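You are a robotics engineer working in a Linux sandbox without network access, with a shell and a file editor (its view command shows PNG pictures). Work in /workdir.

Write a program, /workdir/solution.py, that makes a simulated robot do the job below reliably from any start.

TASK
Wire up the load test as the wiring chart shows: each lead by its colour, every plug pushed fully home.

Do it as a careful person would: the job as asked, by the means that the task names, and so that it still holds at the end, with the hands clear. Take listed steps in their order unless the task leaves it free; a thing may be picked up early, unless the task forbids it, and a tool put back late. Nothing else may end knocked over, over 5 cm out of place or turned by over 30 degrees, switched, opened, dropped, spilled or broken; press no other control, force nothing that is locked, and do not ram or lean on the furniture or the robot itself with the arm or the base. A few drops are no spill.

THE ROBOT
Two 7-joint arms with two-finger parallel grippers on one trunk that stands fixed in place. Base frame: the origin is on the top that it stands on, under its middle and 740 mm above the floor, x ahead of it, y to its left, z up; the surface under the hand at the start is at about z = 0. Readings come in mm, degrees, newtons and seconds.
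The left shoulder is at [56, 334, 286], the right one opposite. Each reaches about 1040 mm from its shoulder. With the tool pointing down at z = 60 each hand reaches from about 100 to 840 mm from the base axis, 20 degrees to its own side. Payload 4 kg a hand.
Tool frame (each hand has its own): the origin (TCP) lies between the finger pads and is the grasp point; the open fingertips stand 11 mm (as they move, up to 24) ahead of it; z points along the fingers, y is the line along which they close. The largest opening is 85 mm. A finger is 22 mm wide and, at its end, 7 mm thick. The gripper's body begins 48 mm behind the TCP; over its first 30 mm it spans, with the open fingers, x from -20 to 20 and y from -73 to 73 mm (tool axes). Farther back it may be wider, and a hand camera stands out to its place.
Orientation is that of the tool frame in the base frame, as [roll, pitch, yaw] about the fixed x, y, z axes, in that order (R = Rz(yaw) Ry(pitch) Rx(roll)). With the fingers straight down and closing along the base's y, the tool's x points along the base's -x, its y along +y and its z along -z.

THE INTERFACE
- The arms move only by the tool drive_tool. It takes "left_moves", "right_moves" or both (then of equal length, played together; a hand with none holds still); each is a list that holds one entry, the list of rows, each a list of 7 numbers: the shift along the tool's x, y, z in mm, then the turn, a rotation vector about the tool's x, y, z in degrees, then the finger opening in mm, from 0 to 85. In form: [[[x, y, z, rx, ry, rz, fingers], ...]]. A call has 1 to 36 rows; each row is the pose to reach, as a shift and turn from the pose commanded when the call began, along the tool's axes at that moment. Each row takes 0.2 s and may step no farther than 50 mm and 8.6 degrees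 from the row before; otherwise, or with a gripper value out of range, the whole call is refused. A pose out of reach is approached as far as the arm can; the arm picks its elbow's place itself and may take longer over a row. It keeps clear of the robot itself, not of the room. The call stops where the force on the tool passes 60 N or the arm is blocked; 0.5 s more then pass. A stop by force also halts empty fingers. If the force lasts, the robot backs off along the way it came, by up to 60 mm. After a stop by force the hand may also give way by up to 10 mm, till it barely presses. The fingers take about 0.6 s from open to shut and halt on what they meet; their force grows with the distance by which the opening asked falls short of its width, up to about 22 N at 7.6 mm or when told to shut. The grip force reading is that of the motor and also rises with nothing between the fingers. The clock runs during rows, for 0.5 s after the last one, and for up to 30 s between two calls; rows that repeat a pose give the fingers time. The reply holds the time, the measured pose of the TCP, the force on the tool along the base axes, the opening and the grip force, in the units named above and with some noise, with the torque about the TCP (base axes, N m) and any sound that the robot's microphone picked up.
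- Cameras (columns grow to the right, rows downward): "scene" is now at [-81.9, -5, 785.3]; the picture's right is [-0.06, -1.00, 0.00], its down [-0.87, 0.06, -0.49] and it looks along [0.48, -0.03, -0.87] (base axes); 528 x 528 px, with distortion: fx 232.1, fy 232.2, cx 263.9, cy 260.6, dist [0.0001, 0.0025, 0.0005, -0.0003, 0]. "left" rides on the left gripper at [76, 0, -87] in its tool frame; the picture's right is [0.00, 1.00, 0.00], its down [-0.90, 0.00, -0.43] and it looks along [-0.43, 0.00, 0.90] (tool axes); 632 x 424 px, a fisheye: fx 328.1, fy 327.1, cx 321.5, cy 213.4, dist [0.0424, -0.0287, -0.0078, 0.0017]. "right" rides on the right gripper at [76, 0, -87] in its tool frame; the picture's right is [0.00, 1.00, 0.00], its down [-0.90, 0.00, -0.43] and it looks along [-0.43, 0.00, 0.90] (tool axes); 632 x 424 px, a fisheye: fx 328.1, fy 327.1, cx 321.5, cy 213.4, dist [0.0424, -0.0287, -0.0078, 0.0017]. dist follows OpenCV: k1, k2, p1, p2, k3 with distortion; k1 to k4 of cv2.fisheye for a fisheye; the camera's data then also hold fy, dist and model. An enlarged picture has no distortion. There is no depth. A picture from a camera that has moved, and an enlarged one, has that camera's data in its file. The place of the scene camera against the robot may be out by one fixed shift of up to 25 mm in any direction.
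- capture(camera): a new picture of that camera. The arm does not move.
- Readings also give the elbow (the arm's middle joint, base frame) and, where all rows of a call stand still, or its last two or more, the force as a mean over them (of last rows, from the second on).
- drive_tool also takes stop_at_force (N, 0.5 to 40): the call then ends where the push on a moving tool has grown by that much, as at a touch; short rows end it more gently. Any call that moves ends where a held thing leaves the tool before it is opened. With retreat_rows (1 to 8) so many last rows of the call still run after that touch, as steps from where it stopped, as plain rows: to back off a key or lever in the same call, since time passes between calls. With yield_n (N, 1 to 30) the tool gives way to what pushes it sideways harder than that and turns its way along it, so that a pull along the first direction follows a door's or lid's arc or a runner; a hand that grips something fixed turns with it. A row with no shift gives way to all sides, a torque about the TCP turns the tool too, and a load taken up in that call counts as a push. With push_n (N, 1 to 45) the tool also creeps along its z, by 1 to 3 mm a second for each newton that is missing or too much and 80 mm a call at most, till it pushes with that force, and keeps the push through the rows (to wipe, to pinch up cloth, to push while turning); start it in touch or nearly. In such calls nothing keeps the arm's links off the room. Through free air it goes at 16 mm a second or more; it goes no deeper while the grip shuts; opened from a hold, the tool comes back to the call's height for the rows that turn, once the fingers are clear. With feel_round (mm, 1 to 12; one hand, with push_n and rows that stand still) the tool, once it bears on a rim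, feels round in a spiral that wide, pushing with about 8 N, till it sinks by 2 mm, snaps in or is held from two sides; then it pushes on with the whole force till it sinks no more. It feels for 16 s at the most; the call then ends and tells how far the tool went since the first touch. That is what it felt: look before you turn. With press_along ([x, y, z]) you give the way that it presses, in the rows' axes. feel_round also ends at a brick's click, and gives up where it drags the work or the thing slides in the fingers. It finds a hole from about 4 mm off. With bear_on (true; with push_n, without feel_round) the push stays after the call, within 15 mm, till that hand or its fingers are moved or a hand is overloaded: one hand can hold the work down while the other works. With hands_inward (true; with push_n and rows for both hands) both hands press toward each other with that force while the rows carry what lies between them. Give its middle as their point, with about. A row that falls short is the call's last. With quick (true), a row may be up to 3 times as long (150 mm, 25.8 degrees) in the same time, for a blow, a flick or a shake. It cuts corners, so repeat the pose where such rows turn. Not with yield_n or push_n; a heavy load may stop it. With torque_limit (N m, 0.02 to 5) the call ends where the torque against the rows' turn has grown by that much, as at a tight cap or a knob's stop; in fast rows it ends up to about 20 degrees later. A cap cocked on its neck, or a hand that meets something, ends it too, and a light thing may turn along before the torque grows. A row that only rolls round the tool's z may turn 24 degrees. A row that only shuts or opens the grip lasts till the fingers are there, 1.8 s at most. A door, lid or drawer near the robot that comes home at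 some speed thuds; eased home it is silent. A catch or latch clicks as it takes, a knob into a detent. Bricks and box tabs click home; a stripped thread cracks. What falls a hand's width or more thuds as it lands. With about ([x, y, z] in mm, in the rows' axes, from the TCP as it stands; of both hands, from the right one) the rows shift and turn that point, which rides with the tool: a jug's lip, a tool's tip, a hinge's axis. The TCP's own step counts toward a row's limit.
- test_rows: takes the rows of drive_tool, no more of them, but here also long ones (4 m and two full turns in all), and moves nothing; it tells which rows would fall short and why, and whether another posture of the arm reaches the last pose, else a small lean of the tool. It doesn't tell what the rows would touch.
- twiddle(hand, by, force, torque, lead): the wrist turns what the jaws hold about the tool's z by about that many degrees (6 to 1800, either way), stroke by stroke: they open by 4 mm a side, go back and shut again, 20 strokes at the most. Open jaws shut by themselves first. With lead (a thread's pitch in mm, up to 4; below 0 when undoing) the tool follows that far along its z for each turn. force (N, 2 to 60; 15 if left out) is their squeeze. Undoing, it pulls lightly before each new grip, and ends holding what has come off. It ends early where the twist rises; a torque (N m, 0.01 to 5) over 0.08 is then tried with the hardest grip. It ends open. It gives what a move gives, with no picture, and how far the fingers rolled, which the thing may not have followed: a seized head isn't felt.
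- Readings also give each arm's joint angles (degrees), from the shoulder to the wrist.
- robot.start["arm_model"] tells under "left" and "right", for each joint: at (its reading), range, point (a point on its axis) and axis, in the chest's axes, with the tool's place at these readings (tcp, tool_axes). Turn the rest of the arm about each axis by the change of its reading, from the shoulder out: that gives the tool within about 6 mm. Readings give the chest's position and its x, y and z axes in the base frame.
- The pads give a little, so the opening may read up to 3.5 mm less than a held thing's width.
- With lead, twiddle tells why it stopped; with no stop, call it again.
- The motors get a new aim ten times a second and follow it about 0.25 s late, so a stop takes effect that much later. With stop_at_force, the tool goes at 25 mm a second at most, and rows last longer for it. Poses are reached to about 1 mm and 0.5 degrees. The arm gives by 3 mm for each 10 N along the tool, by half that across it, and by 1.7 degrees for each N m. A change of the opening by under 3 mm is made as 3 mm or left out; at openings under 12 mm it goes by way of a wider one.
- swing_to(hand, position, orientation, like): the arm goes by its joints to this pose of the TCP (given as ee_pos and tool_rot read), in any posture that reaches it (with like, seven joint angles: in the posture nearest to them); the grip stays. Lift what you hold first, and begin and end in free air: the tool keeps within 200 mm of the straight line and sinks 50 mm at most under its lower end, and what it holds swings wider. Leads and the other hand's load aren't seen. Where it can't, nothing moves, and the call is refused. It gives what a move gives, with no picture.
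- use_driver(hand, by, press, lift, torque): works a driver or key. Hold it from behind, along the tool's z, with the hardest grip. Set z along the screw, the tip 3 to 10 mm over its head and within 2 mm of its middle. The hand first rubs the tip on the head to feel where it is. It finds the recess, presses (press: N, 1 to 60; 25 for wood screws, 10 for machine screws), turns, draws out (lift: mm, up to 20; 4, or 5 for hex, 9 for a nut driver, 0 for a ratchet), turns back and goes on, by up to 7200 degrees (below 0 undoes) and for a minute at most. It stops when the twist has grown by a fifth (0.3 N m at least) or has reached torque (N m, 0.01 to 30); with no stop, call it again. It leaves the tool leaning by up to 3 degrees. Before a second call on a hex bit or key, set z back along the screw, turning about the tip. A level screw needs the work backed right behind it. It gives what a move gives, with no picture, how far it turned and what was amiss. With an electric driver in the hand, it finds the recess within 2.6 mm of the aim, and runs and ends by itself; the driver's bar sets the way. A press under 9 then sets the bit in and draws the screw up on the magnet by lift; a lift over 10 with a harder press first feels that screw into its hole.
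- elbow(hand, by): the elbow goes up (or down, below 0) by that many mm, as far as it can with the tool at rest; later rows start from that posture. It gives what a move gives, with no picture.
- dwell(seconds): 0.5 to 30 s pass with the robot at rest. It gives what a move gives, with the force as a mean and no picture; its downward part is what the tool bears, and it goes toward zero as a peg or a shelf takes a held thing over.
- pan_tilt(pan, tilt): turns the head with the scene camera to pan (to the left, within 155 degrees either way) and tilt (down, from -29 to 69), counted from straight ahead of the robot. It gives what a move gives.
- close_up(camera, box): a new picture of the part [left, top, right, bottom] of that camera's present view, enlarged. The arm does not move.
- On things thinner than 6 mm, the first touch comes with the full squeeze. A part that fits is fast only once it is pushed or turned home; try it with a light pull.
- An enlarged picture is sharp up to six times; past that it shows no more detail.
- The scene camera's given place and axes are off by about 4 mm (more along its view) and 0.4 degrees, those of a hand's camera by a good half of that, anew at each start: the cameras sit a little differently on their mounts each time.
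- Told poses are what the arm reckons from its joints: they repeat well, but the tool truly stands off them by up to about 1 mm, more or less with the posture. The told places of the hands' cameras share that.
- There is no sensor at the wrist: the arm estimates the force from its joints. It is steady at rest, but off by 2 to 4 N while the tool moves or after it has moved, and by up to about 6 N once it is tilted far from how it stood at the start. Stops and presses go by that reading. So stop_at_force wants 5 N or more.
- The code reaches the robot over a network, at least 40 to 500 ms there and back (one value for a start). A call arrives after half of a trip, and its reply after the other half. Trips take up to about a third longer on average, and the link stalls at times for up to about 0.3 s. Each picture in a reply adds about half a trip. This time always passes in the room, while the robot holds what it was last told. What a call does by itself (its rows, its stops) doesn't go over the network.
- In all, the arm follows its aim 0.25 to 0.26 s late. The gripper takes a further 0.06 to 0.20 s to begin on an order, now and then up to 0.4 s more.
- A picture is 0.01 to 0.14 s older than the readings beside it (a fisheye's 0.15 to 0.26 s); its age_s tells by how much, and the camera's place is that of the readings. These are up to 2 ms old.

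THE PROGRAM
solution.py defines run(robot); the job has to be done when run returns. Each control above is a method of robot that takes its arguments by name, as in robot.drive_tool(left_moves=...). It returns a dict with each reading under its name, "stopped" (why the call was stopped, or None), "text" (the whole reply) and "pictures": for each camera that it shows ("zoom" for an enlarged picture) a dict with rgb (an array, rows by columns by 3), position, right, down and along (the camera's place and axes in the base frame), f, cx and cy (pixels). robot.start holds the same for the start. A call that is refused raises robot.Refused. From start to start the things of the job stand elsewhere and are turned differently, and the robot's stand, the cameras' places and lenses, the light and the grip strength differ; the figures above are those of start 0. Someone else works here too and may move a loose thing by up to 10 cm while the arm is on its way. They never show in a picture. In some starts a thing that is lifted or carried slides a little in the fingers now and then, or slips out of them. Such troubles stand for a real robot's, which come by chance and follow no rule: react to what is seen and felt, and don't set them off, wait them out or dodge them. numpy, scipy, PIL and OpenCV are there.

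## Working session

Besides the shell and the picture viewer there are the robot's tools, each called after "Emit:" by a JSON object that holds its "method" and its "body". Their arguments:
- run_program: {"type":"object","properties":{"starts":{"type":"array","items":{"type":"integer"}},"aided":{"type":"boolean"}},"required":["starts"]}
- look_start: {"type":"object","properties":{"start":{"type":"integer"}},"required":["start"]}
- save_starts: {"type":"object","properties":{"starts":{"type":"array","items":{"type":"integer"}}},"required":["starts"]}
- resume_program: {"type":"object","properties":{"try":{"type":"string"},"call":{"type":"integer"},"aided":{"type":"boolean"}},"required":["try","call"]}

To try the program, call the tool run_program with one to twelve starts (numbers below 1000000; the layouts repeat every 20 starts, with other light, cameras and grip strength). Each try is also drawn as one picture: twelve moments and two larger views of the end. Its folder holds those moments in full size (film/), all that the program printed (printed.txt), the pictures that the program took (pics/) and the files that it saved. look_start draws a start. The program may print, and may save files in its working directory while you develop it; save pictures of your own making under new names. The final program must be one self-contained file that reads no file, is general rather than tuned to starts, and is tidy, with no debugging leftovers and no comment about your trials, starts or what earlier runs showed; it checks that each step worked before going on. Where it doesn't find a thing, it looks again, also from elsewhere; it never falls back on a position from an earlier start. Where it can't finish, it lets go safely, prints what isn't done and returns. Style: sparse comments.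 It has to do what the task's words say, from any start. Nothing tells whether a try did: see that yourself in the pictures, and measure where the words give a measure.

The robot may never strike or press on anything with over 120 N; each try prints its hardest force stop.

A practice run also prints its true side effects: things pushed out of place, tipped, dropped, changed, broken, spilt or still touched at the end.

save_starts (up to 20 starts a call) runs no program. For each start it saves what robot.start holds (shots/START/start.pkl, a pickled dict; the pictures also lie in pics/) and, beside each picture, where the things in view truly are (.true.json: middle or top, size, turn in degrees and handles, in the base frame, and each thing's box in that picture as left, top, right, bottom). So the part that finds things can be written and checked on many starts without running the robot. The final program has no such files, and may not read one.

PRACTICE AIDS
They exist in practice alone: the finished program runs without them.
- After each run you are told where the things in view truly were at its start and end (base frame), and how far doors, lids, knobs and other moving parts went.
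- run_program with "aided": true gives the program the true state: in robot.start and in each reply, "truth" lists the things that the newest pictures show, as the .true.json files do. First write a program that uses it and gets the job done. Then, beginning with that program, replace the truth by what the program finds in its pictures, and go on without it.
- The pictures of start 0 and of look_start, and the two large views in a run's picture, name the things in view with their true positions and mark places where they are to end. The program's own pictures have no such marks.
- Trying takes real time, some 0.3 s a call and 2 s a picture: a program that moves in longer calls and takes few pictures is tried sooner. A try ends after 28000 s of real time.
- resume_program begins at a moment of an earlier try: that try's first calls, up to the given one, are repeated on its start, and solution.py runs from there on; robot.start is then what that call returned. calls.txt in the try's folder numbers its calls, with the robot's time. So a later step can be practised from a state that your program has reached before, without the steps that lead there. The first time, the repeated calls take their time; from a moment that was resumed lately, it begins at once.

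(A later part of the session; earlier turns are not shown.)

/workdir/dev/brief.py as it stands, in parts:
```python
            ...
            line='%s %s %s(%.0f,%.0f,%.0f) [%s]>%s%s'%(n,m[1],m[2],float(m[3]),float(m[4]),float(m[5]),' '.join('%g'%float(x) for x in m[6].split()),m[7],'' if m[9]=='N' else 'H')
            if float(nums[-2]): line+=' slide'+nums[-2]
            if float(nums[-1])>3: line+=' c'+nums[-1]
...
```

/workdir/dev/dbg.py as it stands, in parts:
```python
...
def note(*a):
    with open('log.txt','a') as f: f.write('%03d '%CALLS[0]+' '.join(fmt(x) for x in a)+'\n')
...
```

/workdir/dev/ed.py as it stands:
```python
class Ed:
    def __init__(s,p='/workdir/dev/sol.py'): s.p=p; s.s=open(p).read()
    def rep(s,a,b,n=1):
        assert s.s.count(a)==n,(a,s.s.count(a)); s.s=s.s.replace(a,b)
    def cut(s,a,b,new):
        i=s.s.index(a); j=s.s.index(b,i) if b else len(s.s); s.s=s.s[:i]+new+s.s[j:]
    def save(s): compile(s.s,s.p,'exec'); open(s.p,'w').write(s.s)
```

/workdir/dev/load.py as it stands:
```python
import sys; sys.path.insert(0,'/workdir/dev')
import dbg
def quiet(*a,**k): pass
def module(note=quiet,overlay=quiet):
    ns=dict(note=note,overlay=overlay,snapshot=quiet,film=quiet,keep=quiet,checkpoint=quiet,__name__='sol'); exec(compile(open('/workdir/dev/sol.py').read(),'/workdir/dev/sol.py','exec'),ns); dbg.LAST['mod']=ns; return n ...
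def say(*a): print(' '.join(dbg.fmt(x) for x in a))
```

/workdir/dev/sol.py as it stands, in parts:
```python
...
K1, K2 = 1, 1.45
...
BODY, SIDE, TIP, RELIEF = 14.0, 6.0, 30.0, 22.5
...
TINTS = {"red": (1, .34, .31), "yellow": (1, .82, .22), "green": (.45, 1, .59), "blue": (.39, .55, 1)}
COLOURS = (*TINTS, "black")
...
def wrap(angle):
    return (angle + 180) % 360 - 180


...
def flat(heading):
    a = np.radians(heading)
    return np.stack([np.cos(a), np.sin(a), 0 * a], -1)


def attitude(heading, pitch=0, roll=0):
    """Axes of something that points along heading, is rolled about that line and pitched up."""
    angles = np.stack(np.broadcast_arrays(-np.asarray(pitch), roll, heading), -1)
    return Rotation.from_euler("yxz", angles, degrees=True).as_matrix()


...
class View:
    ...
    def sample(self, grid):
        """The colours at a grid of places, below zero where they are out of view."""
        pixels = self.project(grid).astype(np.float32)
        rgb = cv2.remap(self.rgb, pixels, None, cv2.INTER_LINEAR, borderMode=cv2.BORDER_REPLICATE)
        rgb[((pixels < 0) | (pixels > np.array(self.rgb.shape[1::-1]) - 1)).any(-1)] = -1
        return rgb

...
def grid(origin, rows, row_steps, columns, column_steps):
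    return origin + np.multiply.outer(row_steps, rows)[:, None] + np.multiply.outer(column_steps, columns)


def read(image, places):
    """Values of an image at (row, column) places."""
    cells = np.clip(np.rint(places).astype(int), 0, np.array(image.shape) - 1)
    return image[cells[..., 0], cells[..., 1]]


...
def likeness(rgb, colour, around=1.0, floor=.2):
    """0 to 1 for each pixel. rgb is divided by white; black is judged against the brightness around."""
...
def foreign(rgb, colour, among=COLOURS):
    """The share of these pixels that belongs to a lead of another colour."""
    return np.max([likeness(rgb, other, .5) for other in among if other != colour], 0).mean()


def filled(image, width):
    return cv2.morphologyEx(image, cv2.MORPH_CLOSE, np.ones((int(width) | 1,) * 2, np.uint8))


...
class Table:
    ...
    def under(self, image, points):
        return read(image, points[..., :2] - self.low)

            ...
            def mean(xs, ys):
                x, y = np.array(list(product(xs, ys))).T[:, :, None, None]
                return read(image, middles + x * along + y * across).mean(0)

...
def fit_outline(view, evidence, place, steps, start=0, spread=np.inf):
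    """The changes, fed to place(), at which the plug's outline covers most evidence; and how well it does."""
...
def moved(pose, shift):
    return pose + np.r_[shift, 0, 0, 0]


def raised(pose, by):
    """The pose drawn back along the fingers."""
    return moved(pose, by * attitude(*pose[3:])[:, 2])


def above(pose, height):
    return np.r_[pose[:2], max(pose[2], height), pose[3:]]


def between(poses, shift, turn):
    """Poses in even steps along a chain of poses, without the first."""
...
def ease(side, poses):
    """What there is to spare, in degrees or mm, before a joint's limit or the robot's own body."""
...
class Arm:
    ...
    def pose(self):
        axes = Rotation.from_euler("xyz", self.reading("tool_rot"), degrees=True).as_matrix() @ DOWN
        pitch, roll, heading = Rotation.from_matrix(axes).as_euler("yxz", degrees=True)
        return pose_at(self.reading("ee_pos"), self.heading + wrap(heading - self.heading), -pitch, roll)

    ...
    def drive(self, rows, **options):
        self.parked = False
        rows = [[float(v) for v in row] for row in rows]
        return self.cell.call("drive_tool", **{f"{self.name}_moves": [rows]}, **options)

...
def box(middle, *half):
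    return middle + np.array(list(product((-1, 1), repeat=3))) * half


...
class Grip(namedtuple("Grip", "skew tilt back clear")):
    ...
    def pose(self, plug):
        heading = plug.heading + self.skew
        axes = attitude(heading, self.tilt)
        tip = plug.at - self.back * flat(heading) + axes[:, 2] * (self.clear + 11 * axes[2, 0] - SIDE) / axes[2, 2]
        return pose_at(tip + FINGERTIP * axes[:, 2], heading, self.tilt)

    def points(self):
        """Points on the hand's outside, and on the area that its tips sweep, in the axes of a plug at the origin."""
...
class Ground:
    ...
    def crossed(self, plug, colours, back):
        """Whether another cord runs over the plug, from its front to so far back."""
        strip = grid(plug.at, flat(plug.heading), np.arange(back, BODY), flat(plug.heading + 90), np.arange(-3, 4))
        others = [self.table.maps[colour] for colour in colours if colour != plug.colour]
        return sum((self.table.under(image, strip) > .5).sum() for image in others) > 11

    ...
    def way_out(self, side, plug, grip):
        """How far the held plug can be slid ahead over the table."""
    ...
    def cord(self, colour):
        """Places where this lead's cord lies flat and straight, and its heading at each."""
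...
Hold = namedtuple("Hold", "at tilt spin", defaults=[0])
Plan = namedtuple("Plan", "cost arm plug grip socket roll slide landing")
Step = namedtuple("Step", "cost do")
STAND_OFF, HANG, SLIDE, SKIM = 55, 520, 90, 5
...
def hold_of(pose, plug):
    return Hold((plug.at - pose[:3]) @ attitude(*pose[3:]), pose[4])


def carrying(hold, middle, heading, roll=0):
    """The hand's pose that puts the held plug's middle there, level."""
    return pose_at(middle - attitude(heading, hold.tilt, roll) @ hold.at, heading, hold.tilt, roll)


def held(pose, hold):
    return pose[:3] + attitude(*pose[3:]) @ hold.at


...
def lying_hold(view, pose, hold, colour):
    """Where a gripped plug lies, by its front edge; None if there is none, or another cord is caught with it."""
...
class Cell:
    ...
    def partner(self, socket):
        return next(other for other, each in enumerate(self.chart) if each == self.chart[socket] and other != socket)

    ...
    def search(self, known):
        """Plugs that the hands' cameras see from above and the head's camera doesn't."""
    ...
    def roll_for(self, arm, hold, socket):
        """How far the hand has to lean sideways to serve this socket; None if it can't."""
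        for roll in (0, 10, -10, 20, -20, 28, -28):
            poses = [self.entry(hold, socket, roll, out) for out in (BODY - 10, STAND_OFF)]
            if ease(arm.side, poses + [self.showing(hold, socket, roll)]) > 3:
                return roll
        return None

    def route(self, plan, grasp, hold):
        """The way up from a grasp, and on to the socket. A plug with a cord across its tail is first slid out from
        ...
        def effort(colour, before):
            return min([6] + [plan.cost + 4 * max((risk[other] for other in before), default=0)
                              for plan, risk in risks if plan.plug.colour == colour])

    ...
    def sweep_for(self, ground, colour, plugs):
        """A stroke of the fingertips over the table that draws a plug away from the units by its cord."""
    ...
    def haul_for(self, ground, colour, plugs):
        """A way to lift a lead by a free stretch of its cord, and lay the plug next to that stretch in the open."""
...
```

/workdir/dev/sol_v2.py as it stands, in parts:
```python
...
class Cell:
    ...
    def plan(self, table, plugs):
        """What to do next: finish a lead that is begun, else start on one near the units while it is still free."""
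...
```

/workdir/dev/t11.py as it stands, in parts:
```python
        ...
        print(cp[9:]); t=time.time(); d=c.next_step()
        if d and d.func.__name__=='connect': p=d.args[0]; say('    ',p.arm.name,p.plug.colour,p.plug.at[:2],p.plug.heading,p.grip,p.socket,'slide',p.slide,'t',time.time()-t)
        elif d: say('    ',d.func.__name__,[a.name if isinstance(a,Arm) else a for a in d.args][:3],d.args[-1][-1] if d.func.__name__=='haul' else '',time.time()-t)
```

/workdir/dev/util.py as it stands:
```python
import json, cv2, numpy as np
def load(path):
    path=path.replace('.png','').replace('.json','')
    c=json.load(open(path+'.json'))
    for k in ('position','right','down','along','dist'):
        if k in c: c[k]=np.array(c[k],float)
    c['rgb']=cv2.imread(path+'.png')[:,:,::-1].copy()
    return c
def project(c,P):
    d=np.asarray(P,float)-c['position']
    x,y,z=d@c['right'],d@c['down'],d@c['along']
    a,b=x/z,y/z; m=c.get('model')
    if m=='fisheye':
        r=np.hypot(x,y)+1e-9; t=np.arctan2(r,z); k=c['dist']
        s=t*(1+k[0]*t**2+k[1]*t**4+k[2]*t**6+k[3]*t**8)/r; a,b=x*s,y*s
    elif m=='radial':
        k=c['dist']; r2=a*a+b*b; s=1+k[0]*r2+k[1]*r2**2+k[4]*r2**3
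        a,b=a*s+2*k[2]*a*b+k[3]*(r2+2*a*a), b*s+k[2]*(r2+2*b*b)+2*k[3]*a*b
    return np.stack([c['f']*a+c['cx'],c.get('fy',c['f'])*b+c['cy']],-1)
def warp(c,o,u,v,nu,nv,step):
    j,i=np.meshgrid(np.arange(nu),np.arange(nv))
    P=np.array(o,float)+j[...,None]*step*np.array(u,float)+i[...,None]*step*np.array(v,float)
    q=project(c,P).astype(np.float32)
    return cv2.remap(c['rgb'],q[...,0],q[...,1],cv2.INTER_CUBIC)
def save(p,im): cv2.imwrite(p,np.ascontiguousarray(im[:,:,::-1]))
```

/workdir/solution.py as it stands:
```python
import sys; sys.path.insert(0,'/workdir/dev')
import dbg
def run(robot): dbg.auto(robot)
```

```bash
cd /workdir; python3 - <<'EOF'
import sys; sys.path.insert(0,'/workdir/dev')
from ed import Ed
e=Ed()
e.cut("    like = likeness(rgb, colour, around * (K1","# ---------------------------------------------------------------- chart",'''    if colour != "black":
        return likeness(rgb, colour)
    edges, darkish = (likeness(rgb, colour, share * around) for share in (.82, 1.4))
    return np.minimum(filled(edges, 13 * pixels_per_mm), darkish)


''')
e.rep("K1, K2 = 1, 1.45\n","")
e.save()
EOF
cat > dev/t25.py <<'EOF'
import sys; sys.path.insert(0,'/workdir/dev')
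from load import *
import pickle,glob,numpy as np,cv2
last=[]
ns=module(lambda *a:last.append(a)); globals().update({k:v for k,v in ns.items() if k[0]!='_'})
try: K=pickle.load(open('/tmp/lying.pkl','rb'))
except Exception:
    K=[]
    for f in sorted(glob.glob('runs/019*/k*.pkl')+glob.glob('runs/02[1-9]*/k*.pkl')):
        k=pickle.load(open(f,'rb'))
        if k['lying'] and k['truth'] and not 'start117' in f: k['name']=f[14:17]+':'+f[-7:-4]; K.append(k)
    pickle.dump(K,open('/tmp/lying.pkl','wb'))
E={}
for k in K:
    v=View(k['picture']); v.position=k['position']; h=Hold(*k['hold']); pose=k['pose']
    s=lying_hold(v,pose,h,k['colour']); _,a,caught,edge=last[-1]
    ax=attitude(*pose[3:])@attitude(0,-h.tilt); at=held(pose,h)+a*ax[:,0]
    t=min((t for t in k['truth'] if 'plug' in t['name'] and k['colour'] in t['name']),key=lambda t:np.linalg.norm(t['centre']-at))
    err=(at+3*ax[:,0]-t['centre'])@ax[:,0]
    E.setdefault(k['colour'],[]).append((err,edge))
    if abs(err)>3.5 or s is None: say(k['name'],k['colour'],'ahead',a,'err',err,'caught',caught,'edge',edge,'tilt',abs(90-t['tilt']))
for c,e in E.items(): e=np.array(e); print(c,len(e),np.percentile(e[:,0],[5,50,95]).round(1),np.percentile(e[:,1],[0,5,50]).round(2))
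EOF
python3 dev/t25.py
```

```text
100:058 blue ahead 2.0 err 4.0 caught 0.01 edge 1.0 tilt 6
100:174 red ahead 5.0 err 4.1 caught 0.00 edge 1.0 tilt 7
101:138 black ahead 3.2 err -2.4 caught 0.00 edge 0.22 tilt 1
101:200 black ahead 3.0 err -0.24 caught 0.20 edge 0.94 tilt 1
104:103 red ahead 6.5 err 5.4 caught 0.01 edge 1.0 tilt 1
104:170 green ahead 2.0 err 5.2 caught 0.03 edge 1.1 tilt 1
104:191 green ahead 1.0 err 4.8 caught 0.02 edge 1.1 tilt 1
104:212 green ahead 4.2 err 6.4 caught 0.03 edge 1.0 tilt 1
104:267 green ahead 2.5 err 5.4 caught 0.01 edge 1.0 tilt 1
104:438 black ahead 16.2 err 14.6 caught 0.00 edge 1.0 tilt 10
104:443 black ahead 1.0 err 9.6 caught 0.00 edge 0.97 tilt 9
104:484 green ahead -0.75 err 5.9 caught 0.01 edge 0.94 tilt 15
104:505 green ahead 2.2 err 4.3 caught 0.01 edge 0.96 tilt 14
104:736 green ahead -14.0 err -12.7 caught 0.04 edge 0.88 tilt 17
104:766 green ahead -13.5 err -11.0 caught 0.02 edge 0.84 tilt 17
104:774 green ahead -13.5 err -11.3 caught 0.02 edge 0.96 tilt 18
105:067 red ahead 3.0 err 4.2 caught 0.01 edge 1.0 tilt 10
105:125 green ahead 4.8 err 11.2 caught 0.02 edge 1.0 tilt 3
105:242 black ahead 5.5 err 5.3 caught 0.00 edge 0.82 tilt 2
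106:213 green ahead 7.0 err 4.1 caught 0.31 edge 0.35 tilt 0
107:091 red ahead 6.2 err 5.1 caught 0.00 edge 1.0 tilt 1
109:270 blue ahead 4.2 err 7.4 caught 0.00 edge 1.0 tilt 11
109:289 blue ahead 5.0 err 6.8 caught 0.02 edge 1.0 tilt 11
109:308 blue ahead 5.8 err 7.1 caught 0.03 edge 1.0 tilt 11
109:348 blue ahead 5.0 err 6.8 caught 0.02 edge 1.0 tilt 10
109:374 green ahead 4.2 err -0.83 caught 0.17 edge 0.99 tilt 0
109:379 green ahead 3.0 err -0.65 caught 0.19 edge 0.98 tilt 0
109:406 green ahead 1.8 err -0.13 caught 0.29 edge 0.91 tilt 0
109:463 green ahead 4.8 err 4.7 caught 0.00 edge 1.0 tilt 2
114:174 blue ahead 2.8 err 5.7 caught 0.01 edge 1.0 tilt 10
114:192 blue ahead 3.0 err 4.2 caught 0.00 edge 1.0 tilt 5
118:150 blue ahead 2.2 err 6.8 caught 0.02 edge 0.86 tilt 11
119:127 red ahead 2.5 err 4.6 caught 0.02 edge 1.0 tilt 5
119:174 blue ahead 6.2 err 8.1 caught 0.02 edge 1.0 tilt 9
119:197 black ahead 2.2 err 4.0 caught 0.01 edge 0.93 tilt 0
121:068 blue ahead 3.2 err 3.7 caught 0.01 edge 1.0 tilt 5
121:149 red ahead 10.8 err 4.9 caught 0.00 edge 0.77 tilt 4
121:159 red ahead -12.2 err -27.7 caught 0.00 edge 0.37 tilt 0
122:129 red ahead 6.2 err 5.3 caught 0.00 edge 1.0 tilt 2
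122:339 black ahead 8.0 err 3.6 caught 0.00 edge 1.1 tilt 2
129:181 black ahead 4.0 err 5.3 caught 0.02 edge 1.0 tilt 1
130:116 green ahead 4.0 err 7.4 caught 0.01 edge 1.0 tilt 1
130:164 yellow ahead 4.2 err 3.5 caught 0.00 edge 1.1 tilt 7
130:279 blue ahead 5.5 err 1.7 caught 0.27 edge 0.43 tilt 0
130:301 blue ahead 0.50 err -0.09 caught 0.22 edge 0.91 tilt 0
132:108 red ahead 11.2 err 9.8 caught 0.01 edge 1.1 tilt 4
132:263 green ahead 2.2 err 0.40 caught 0.34 edge 0.24 tilt 1
135:205 red ahead 4.8 err 4.5 caught 0.00 edge 1.0 tilt 11
135:263 blue ahead 8.0 err 7.1 caught 0.00 edge 1.1 tilt 16
135:267 blue ahead 2.8 err 6.3 caught 0.00 edge 1.1 tilt 15
136:106 red ahead 17.8 err 12.3 caught 0.00 edge 1.0 tilt 5
136:110 red ahead -5.5 err 3.8 caught 0.00 edge 1.0 tilt 3
136:114 red ahead -0.50 err 4.3 caught 0.00 edge 1.0 tilt 4
136:229 black ahead -9.2 err -23.6 caught 0.01 edge 0.71 tilt 5
136:247 black ahead -14.0 err -22.2 caught 0.01 edge 0.59 tilt 7
136:265 black ahead -5.2 err -23.5 caught 0.01 edge 0.81 tilt 1
136:282 black ahead -7.2 err -10.8 caught 0.00 edge 0.14 tilt 1
137:069 green ahead 3.2 err 5.7 caught 0.02 edge 1.0 tilt 5
137:161 red ahead 4.0 err 4.6 caught 0.00 edge 1.0 tilt 5
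141:068 blue ahead 4.5 err 4.6 caught 0.00 edge 1.1 tilt 4
141:138 black ahead 4.8 err -0.20 caught 0.00 edge 0.10 tilt 0
150:044 red ahead 0.25 err 3.8 caught 0.00 edge 1.0 tilt 0
150:119 blue ahead 3.5 err 6.5 caught 0.03 edge 1.0 tilt 5
150:169 green ahead 3.2 err 5.6 caught 0.00 edge 1.0 tilt 6
151:158 red ahead 4.8 err 6.3 caught 0.00 edge 1.0 tilt 2
151:228 black ahead 5.2 err 2.2 caught 0.01 edge 0.23 tilt 0
152:080 red ahead 8.0 err 3.7 caught 0.00 edge 0.91 tilt 1
154:089 blue ahead -3.2 err -10.1 caught 0.09 edge 0.32 tilt 12
154:127 blue ahead 3.8 err 4.9 caught 0.01 edge 1.0 tilt 10
154:220 yellow ahead 2.0 err 4.6 caught 0.00 edge 0.95 tilt 6
157:034 red ahead 9.5 err 6.9 caught 0.00 edge 0.99 tilt 0
157:039 red ahead 2.5 err 10.3 caught 0.00 edge 0.99 tilt 0
157:064 red ahead 2.8 err 5.2 caught 0.01 edge 1.0 tilt 4
157:112 blue ahead 3.0 err 6.3 caught 0.00 edge 1.0 tilt 7
157:218 green ahead 3.0 err 6.8 caught 0.01 edge 1.0 tilt 6
157:241 black ahead -14.0 err -25.2 caught 0.03 edge 0.59 tilt 1
159:067 green ahead 3.8 err 5.4 caught 0.00 edge 1.0 tilt 6
blue 85 [-1.2  0.4  6.8] [0.32 0.72 1.  ]
green 104 [-1.4  0.4  5.7] [0.24 0.69 0.99]
red 80 [-1.8  0.7  6.3] [0.34 0.77 1.01]
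yellow 77 [-1.4  0.3  3. ] [0.46 0.7  0.97]
black 86 [-8.7  0.6  3.9] [0.1  0.32 0.98]
```

```bash
cd /workdir; python3 - <<'EOF'
import sys; sys.path.insert(0,'/workdir/dev')
from ed import Ed
e=Ed()
e.rep("    own, log = likeness(rgb, colour, 1.3, .1).mean(1), np.log(rgb + .04)","    table = max(rgb.mean((1, 2)).max(), 1)\n    own, log = likeness(rgb, colour, 1.3 * table, .1).mean(1), np.log(rgb + .04)")
e.save()
EOF
python3 dev/t25.py | grep black
```

```text
101:200 black ahead 3.0 err -0.24 caught 0.20 edge 0.94 tilt 1
104:438 black ahead 16.2 err 14.6 caught 0.00 edge 1.0 tilt 10
104:443 black ahead 1.0 err 9.6 caught 0.00 edge 0.90 tilt 9
105:242 black ahead 5.5 err 5.3 caught 0.00 edge 0.89 tilt 2
119:197 black ahead 2.2 err 4.0 caught 0.01 edge 0.93 tilt 0
122:339 black ahead 8.2 err 3.9 caught 0.00 edge 0.98 tilt 2
129:181 black ahead 4.0 err 5.3 caught 0.02 edge 1.0 tilt 1
136:229 black ahead -9.2 err -23.6 caught 0.01 edge 0.71 tilt 5
136:247 black ahead 17.8 err 9.5 caught 0.01 edge 0.67 tilt 7
136:265 black ahead -5.2 err -23.5 caught 0.01 edge 0.71 tilt 1
black 86 [-1.6  0.9  5. ] [0.44 0.67 0.98]
```

```bash
cd /workdir; cat > /tmp/e7.py <<'EOF'
import sys; sys.path.insert(0,'/workdir/dev')
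from ed import Ed
e=Ed()
e.rep("from itertools import permutations, product","from itertools import permutations, product, takewhile")
e.rep('''    def crossed(self, plug, colours, back):
        """Whether another cord runs over the plug, from its front to so far back."""
        strip = grid(plug.at, flat(plug.heading), np.arange(back, BODY), flat(plug.heading + 90), np.arange(-3, 4))''',
'''    def crossed(self, plug, colours, back, front):
        """Whether another cord runs across this part of the plug's axis."""
        strip = grid(plug.at, flat(plug.heading), np.arange(back, front), flat(plug.heading + 90), np.arange(-3, 4))''')
e.rep("self.crossed(plug, COLOURS, -BODY)","self.crossed(plug, COLOURS, -BODY, BODY)")
e.rep("ground.crossed(plug, ground.fixed, -50)","ground.crossed(plug, ground.fixed, -50, BODY)")
e.cut("    def way_out(self","    def cord(self",'''    def way_out(self, side, plug, grip, runs):
        """The last of these runs by which the held plug can be slid over the table."""
        shell = np.vstack([grip.points()[0], box((15, 0, 8), 15, 6, 0)])
        shell = plug.at * (1, 1, 0) + shell @ attitude(plug.heading).T

        def free(run):
            shift = run * flat(plug.heading) + SKIM * Z
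            return ((self.table.under(self.hard[0], shell + shift) <= shell[:, 2] + SKIM).all()
                    and ease(side, moved(grip.pose(plug), shift)) >= 0)

        return [0, *takewhile(free, runs)][-1]

''')
e.rep('"cost arm plug grip socket roll slide landing"','"cost arm plug grip socket roll slides landing"')
e.rep('''        """The way up from a grasp, and on to the socket. A plug with a cord across its tail is first slid out from
        under it. With''','''        """The way up from a grasp, and on to the socket. The plug is first slid out from under any cord across
        it. With''')
e.rep("for run in (0, plan.slide)] if plan.slide else []","for run in plan.slides]")
e.rep('''                slide = ground.way_out(arm.side, plug, grip) if trapped else 0
''','''                ahead = ground.way_out(arm.side, plug, grip, range(10, SLIDE + 1, 10)) if trapped else 0
                slides = [0, ahead] if ahead else []
                if ground.crossed(plug, COLOURS, BODY - 2, TIP + 8 + ahead):
                    slides = [0, ahead, ground.way_out(arm.side, plug, grip, range(ahead, ahead - 25, -8))]
''')
e.rep("trapped * (1 + (SLIDE - slide) / 15)","trapped * (1 + (SLIDE - ahead) / 15)")
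e.rep("Plan(cost + extra + 2.5 * twisted, arm, plug, grip, socket, roll, slide, landing)","Plan(cost + extra + 2.5 * twisted + .5 * bool(slides), arm, plug, grip, socket, roll, slides, landing)")
e.rep('''"slide", plan.slide, plan.cost)''','''"slide", "/".join(map(str, plan.slides[1:])) or 0, plan.cost)''')
e.save()
EOF
python3 /tmp/e7.py; sed -i "s/p.slide,/p.slides,/" dev/t11.py; sed -i "s/if float(nums\[-2\]): line+=' slide'+nums\[-2\]/if r.split()[-2]!='0': line+=' slide'+r.split()[-2]/" dev/brief.py; python3 dev/t11.py 023_start159:239 023_start157:230,299 023_start146:128,230 2>&1 | grep -v regret | cut -c1-200; (python3 dev/t23.py 'runs/023_start14*' /tmp/a.png & python3 dev/t23.py 'runs/023_start15*' /tmp/b.png; wait) 2>&1 | tail -3; python3 -c "
import cv2,numpy as np
cv2.imwrite('dev/v.png',np.vstack([cv2.imread('/tmp/a.png'),cv2.imread('/tmp/b.png')]))"
```

```text
start159/c239.pkl
    steps ((connect -6.4) (connect -5.3))
     right black [179.5 -35.6] -24.0 (-30 11 2.5 0.50) 3 slide (0 0 -24) t 1.5
start157/c230.pkl
    steps ((connect 3.6) (connect 4.0) (connect 10.6))
     right black [160.0 204.0] -270.0 (20 11 2.5 0.50) 1 slide () t 2.8
start157/c299.pkl
    steps ((haul -1.7) (connect -0.26))
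     haul (right (black [138.0 104.0 6.0] 330.0 0) [138.0 104.0 24.0 -30.0 0.00 0.00]) [98.7 170.0 38.0 0.00 0.00 0.00] 1.8
start146/c128.pkl
    steps ((connect 2.7) (connect 3.1) (connect 3.1) (connect 3.3))
     left black [222.2 154.0] 96.0 (0 11 2.5 0.50) 1 slide () t 3.3
start146/c230.pkl
    steps ((haul 7.1) (connect 7.1) (connect 7.8) (connect 7.9))
     haul (right (black [229.0 105.0 6.0] 90.0 0) [229.0 105.0 24.0 270.0 0.00 0.00]) [138.0 80.0 38.0 180.0 0.00 0.00] 5.2
```

View /workdir/dev/v.png

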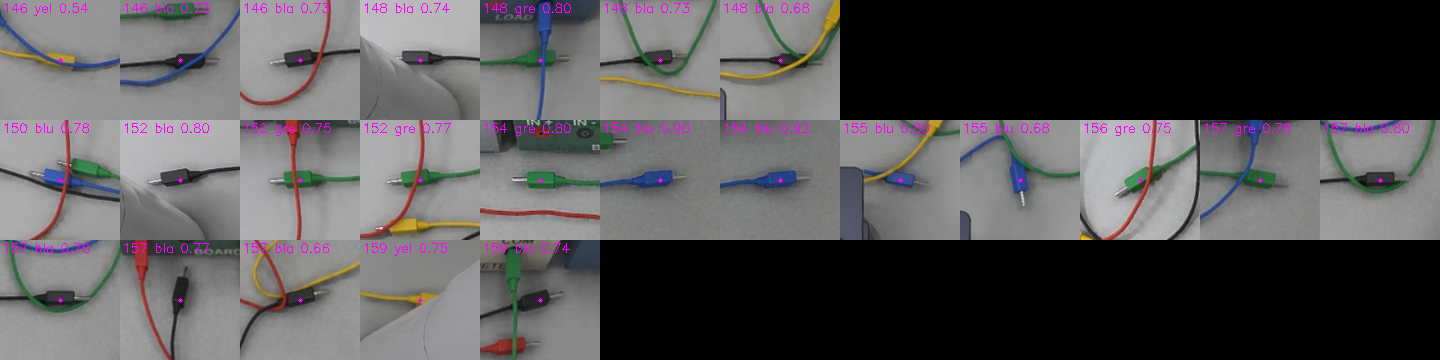

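```bash
cd /workdir; cat > dev/build.py <<'EOF'
import re,sys
s=open('/workdir/dev/sol.py').read()
out=''.join(l for l in s.splitlines(True) if not l.rstrip().endswith('#dbg'))
assert not re.search(r'\b(note|overlay|snapshot|keep|checkpoint)\(',out)
compile(out,'solution.py','exec')
open(sys.argv[1],'w').write(out)
for n,l in enumerate(out.splitlines(),1):
    if len(l)>120: print(n,len(l),l)
print(len(out.splitlines()),'lines')
EOF
python3 dev/build.py /tmp/final.py; python3 -m pyflakes /tmp/final.py 2>&1 | head
```

```text
157 121         rgb = view.sample(grid(middle + 150 * X, Z, np.arange(60, 300., 1.5), -Y + slope * Z, np.arange(-330, 330., .7)))
466 122             reply = self.drive(np.c_[(part[:, :3] - here[:3]) @ axes, turns, np.full(len(part), self.opening)], **options)
723 121     fingers = grid(pose[:3] - 11 * axes[:, 0], axes[:, 2], np.arange(-12, 30, .5), across, np.r_[-18:-7:.5, 7.5:18.1:.5])
724 124     caught = max(foreign(view.sample(top) / white, colour, TINTS), 2 * foreign(view.sample(fingers) / white, colour, TINTS))
993 125                 plan = Plan(cost + extra + 2.5 * twisted + .5 * bool(slides), arm, plug, grip, socket, roll, slides, landing)
1019 123         loop = ends.mean(0) + (ends[0] - ends[1]) / 2 * np.cos(along) - X * (35 + (230 - .36 * span) * np.sin(along) ** .6)
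1032 125         totals = {order: sum(effort(colour, order[:k]) for k, colour in enumerate(order)) for order in permutations(colours)}
1048 122                 for cost, do in filter(None, (self.sweep_for(ground, colour, ends), self.haul_for(ground, colour, ends))):
1178 124         change, cover = fit_outline(view, evidence, lambda c: (at + c * (1, 1, 0), attitude(heading + c[2])), (1.5, 1.5, 4))
1259 121         down = carrying(hold, spots[(np.minimum(room, 25) - np.linalg.norm(spots - near, axis=1) / 6).argmax()], here[3])
1373 lines
python3.13: No module named pyflakes
```

```bash
cd /workdir; cat > /tmp/e8.py <<'EOF'
import sys; sys.path.insert(0,'/workdir/dev')
from ed import Ed
e=Ed()
e.rep('''        rgb = view.sample(grid(middle + 150 * X, Z, np.arange(60, 300., 1.5), -Y + slope * Z, np.arange(-330, 330., .7)))
''','''        places = grid(middle + 150 * X, Z, np.arange(60, 300., 1.5), -Y + slope * Z, np.arange(-330, 330., .7))
        rgb = view.sample(places)
''')
e.rep('''            reply = self.drive(np.c_[(part[:, :3] - here[:3]) @ axes, turns, np.full(len(part), self.opening)], **options)
''','''            rows = np.c_[(part[:, :3] - here[:3]) @ axes, turns, np.full(len(part), self.opening)]
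            reply = self.drive(rows, **options)
''')
e.cut("    fingers = grid(pose[:3] - 11 * axes[:, 0]",'    note("lying"','''    sides = np.r_[-18:-7:.5, 7.5:18.1:.5]
    fingers = grid(pose[:3] - 11 * axes[:, 0], axes[:, 2], np.arange(-12, 30, .5), across, sides)
    on_top, on_fingers = (foreign(view.sample(places) / white, colour, TINTS) for places in (top, fingers))
    caught = max(on_top, 2 * on_fingers)
''')
e.cut("    def workable(self","    def failed_grips",'''    def plan_with(self, ground, arm, plug, grip, socket, roll, landing):
        """The plan for one grip and one sense of turning, with what it costs beyond the grip; or None."""
        cost, slides, ahead = abs(roll) / 30 + max(abs(plug.heading + grip.skew) - 170, 0) / 100, [], 0
        if ground.crossed(plug, ground.fixed, -50, BODY):
            ahead = ground.way_out(arm.side, plug, grip, range(10, SLIDE + 1, 10))
            cost, slides = cost + 1 + (SLIDE - ahead) / 15, [0, ahead]
        if ground.crossed(plug, COLOURS, BODY - 2, TIP + 8 + ahead):
            cost, slides = cost + .5, [0, ahead, ground.way_out(arm.side, plug, grip, range(ahead, ahead - 25, -8))]
        inward = np.sign(self.sockets[socket, 1] - self.sockets[self.partner(socket), 1])
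        if landing is None and not -90 < inward * plug.heading < 270:
            cost += 2.5  # this way round twists the cord
        plan, grasp = Plan(cost, arm, plug, grip, socket, roll, slides, landing), grip.pose(plug)
        up, on = self.route(plan, grasp, hold_of(grasp, plug))
        return plan if ease(arm.side, between([grasp, *up, *on], 60, 15)) > 0 else None

    def workable(self, ground, arm, plug, grips, socket, landing):
        """The cheapest grip with which this arm can take the plug all the way into the socket."""
        tried = set()
        for cost, grip in grips:
            if grip[:2] in tried:
                continue
            tried.add(grip[:2])
            grasp = grip.pose(plug)
            if ease(arm.side, [grasp, above(raised(grasp, 70), 190)]) < 0:
                continue
            roll = self.roll_for(arm, hold_of(grasp, plug), socket)
            if roll is None:
                continue
            senses = (plug._replace(heading=wrap(grasp[3]) + turn - grip.skew) for turn in (0, 360 * arm.side))
            plans = [self.plan_with(ground, arm, each, grip, socket, roll, landing) for each in senses]
            plan = min(filter(None, plans), key=lambda plan: plan.cost, default=None)
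            if plan:
                return plan._replace(cost=plan.cost + cost)
        return None

''')
e.cut("        span, along = np.linalg.norm(ends[0]","        reach = plug.at + np.outer((-35",'''        half, along = (ends[0] - ends[1]) / 2, np.linspace(.02, np.pi - .02, 90)[:, None]
        sag = 230 - .72 * np.linalg.norm(half)
        loop = ends.mean(0) + half * np.cos(along) - X * (35 + sag * np.sin(along) ** .6)
''')
e.rep('''        totals = {order: sum(effort(colour, order[:k]) for k, colour in enumerate(order)) for order in permutations(colours)}
''','''        totals = {order: sum(effort(colour, order[:k]) for k, colour in enumerate(order))
                  for order in permutations(colours)}
''')
e.rep('''                for cost, do in filter(None, (self.sweep_for(ground, colour, ends), self.haul_for(ground, colour, ends))):
                    steps.append(Step(cost + 2 * self.tries[colour] - 8 * begun, do))
''','''                for step in filter(None, (find(ground, colour, ends) for find in (self.sweep_for, self.haul_for))):
                    steps.append(Step(step.cost + 2 * self.tries[colour] - 8 * begun, step.do))
''')
e.rep('''        change, cover = fit_outline(view, evidence, lambda c: (at + c * (1, 1, 0), attitude(heading + c[2])), (1.5, 1.5, 4))
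''','''        change, cover = fit_outline(view, evidence, lambda c: (at + c * (1, 1, 0), attitude(heading + c[2])),
                                    (1.5, 1.5, 4))
''')
e.rep('''        down = carrying(hold, spots[(np.minimum(room, 25) - np.linalg.norm(spots - near, axis=1) / 6).argmax()], here[3])
''','''        merit = np.minimum(room, 25) - np.linalg.norm(spots - near, axis=1) / 6
        down = carrying(hold, spots[merit.argmax()], here[3])
''')
e.save()
EOF
python3 /tmp/e8.py;python3 dev/build.py /tmp/final.py; python3 dev/t11.py 023_start159:239 023_start157:230,299 023_start146:128 2>&1 | grep -v regret | cut -c1-200; python3 dev/t25.py | tail -5; cat solution.py
```

```text
1383 lines
start159/c239.pkl
    steps ((connect -6.4) (connect -5.3))
     right black [179.5 -35.6] -24.0 (-30 11 2.5 0.50) 3 slide (0 0 -24) t 2.3
start157/c230.pkl
    steps ((connect 3.6) (connect 4.0) (connect 10.6))
     right black [160.0 204.0] -270.0 (20 11 2.5 0.50) 1 slide () t 3.9
start157/c299.pkl
    steps ((haul -1.7) (connect -0.76))
     haul (right (black [138.0 104.0 6.0] 330.0 0) [138.0 104.0 24.0 -30.0 0.00 0.00]) [98.7 170.0 38.0 0.00 0.00 0.00] 2.2
start146/c128.pkl
    steps ((connect 2.7) (connect 3.1) (connect 3.1) (connect 3.3))
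     left black [222.2 154.0] 96.0 (0 11 2.5 0.50) 1 slide () t 3.9
blue 85 [-1.2  0.4  6.8] [0.32 0.72 1.  ]
green 104 [-1.4  0.4  5.7] [0.24 0.69 0.99]
red 80 [-1.8  0.7  6.3] [0.34 0.77 1.01]
yellow 77 [-1.4  0.3  3. ] [0.46 0.7  0.97]
black 86 [-1.6  0.9  5. ] [0.44 0.67 0.98]
import sys; sys.path.insert(0,'/workdir/dev')
import dbg
def run(robot): dbg.auto(robot)
```

```bash
cd /workdir; ls; ls runs | tail -20; cat solution.py; wc -l dev/sol.py
```

```text
dev
pics
runs
shots
solution.py
start0
021_start130
021_start131
021_start132
021_start133
021_start135
021_start136
021_start137
022_start136
023_start140
023_start141
023_start146
023_start148
023_start150
023_start151
023_start152
023_start154
023_start155
023_start156
023_start157
023_start159
import sys; sys.path.insert(0,'/workdir/dev')
import dbg
def run(robot): dbg.auto(robot)
1425 dev/sol.py
```

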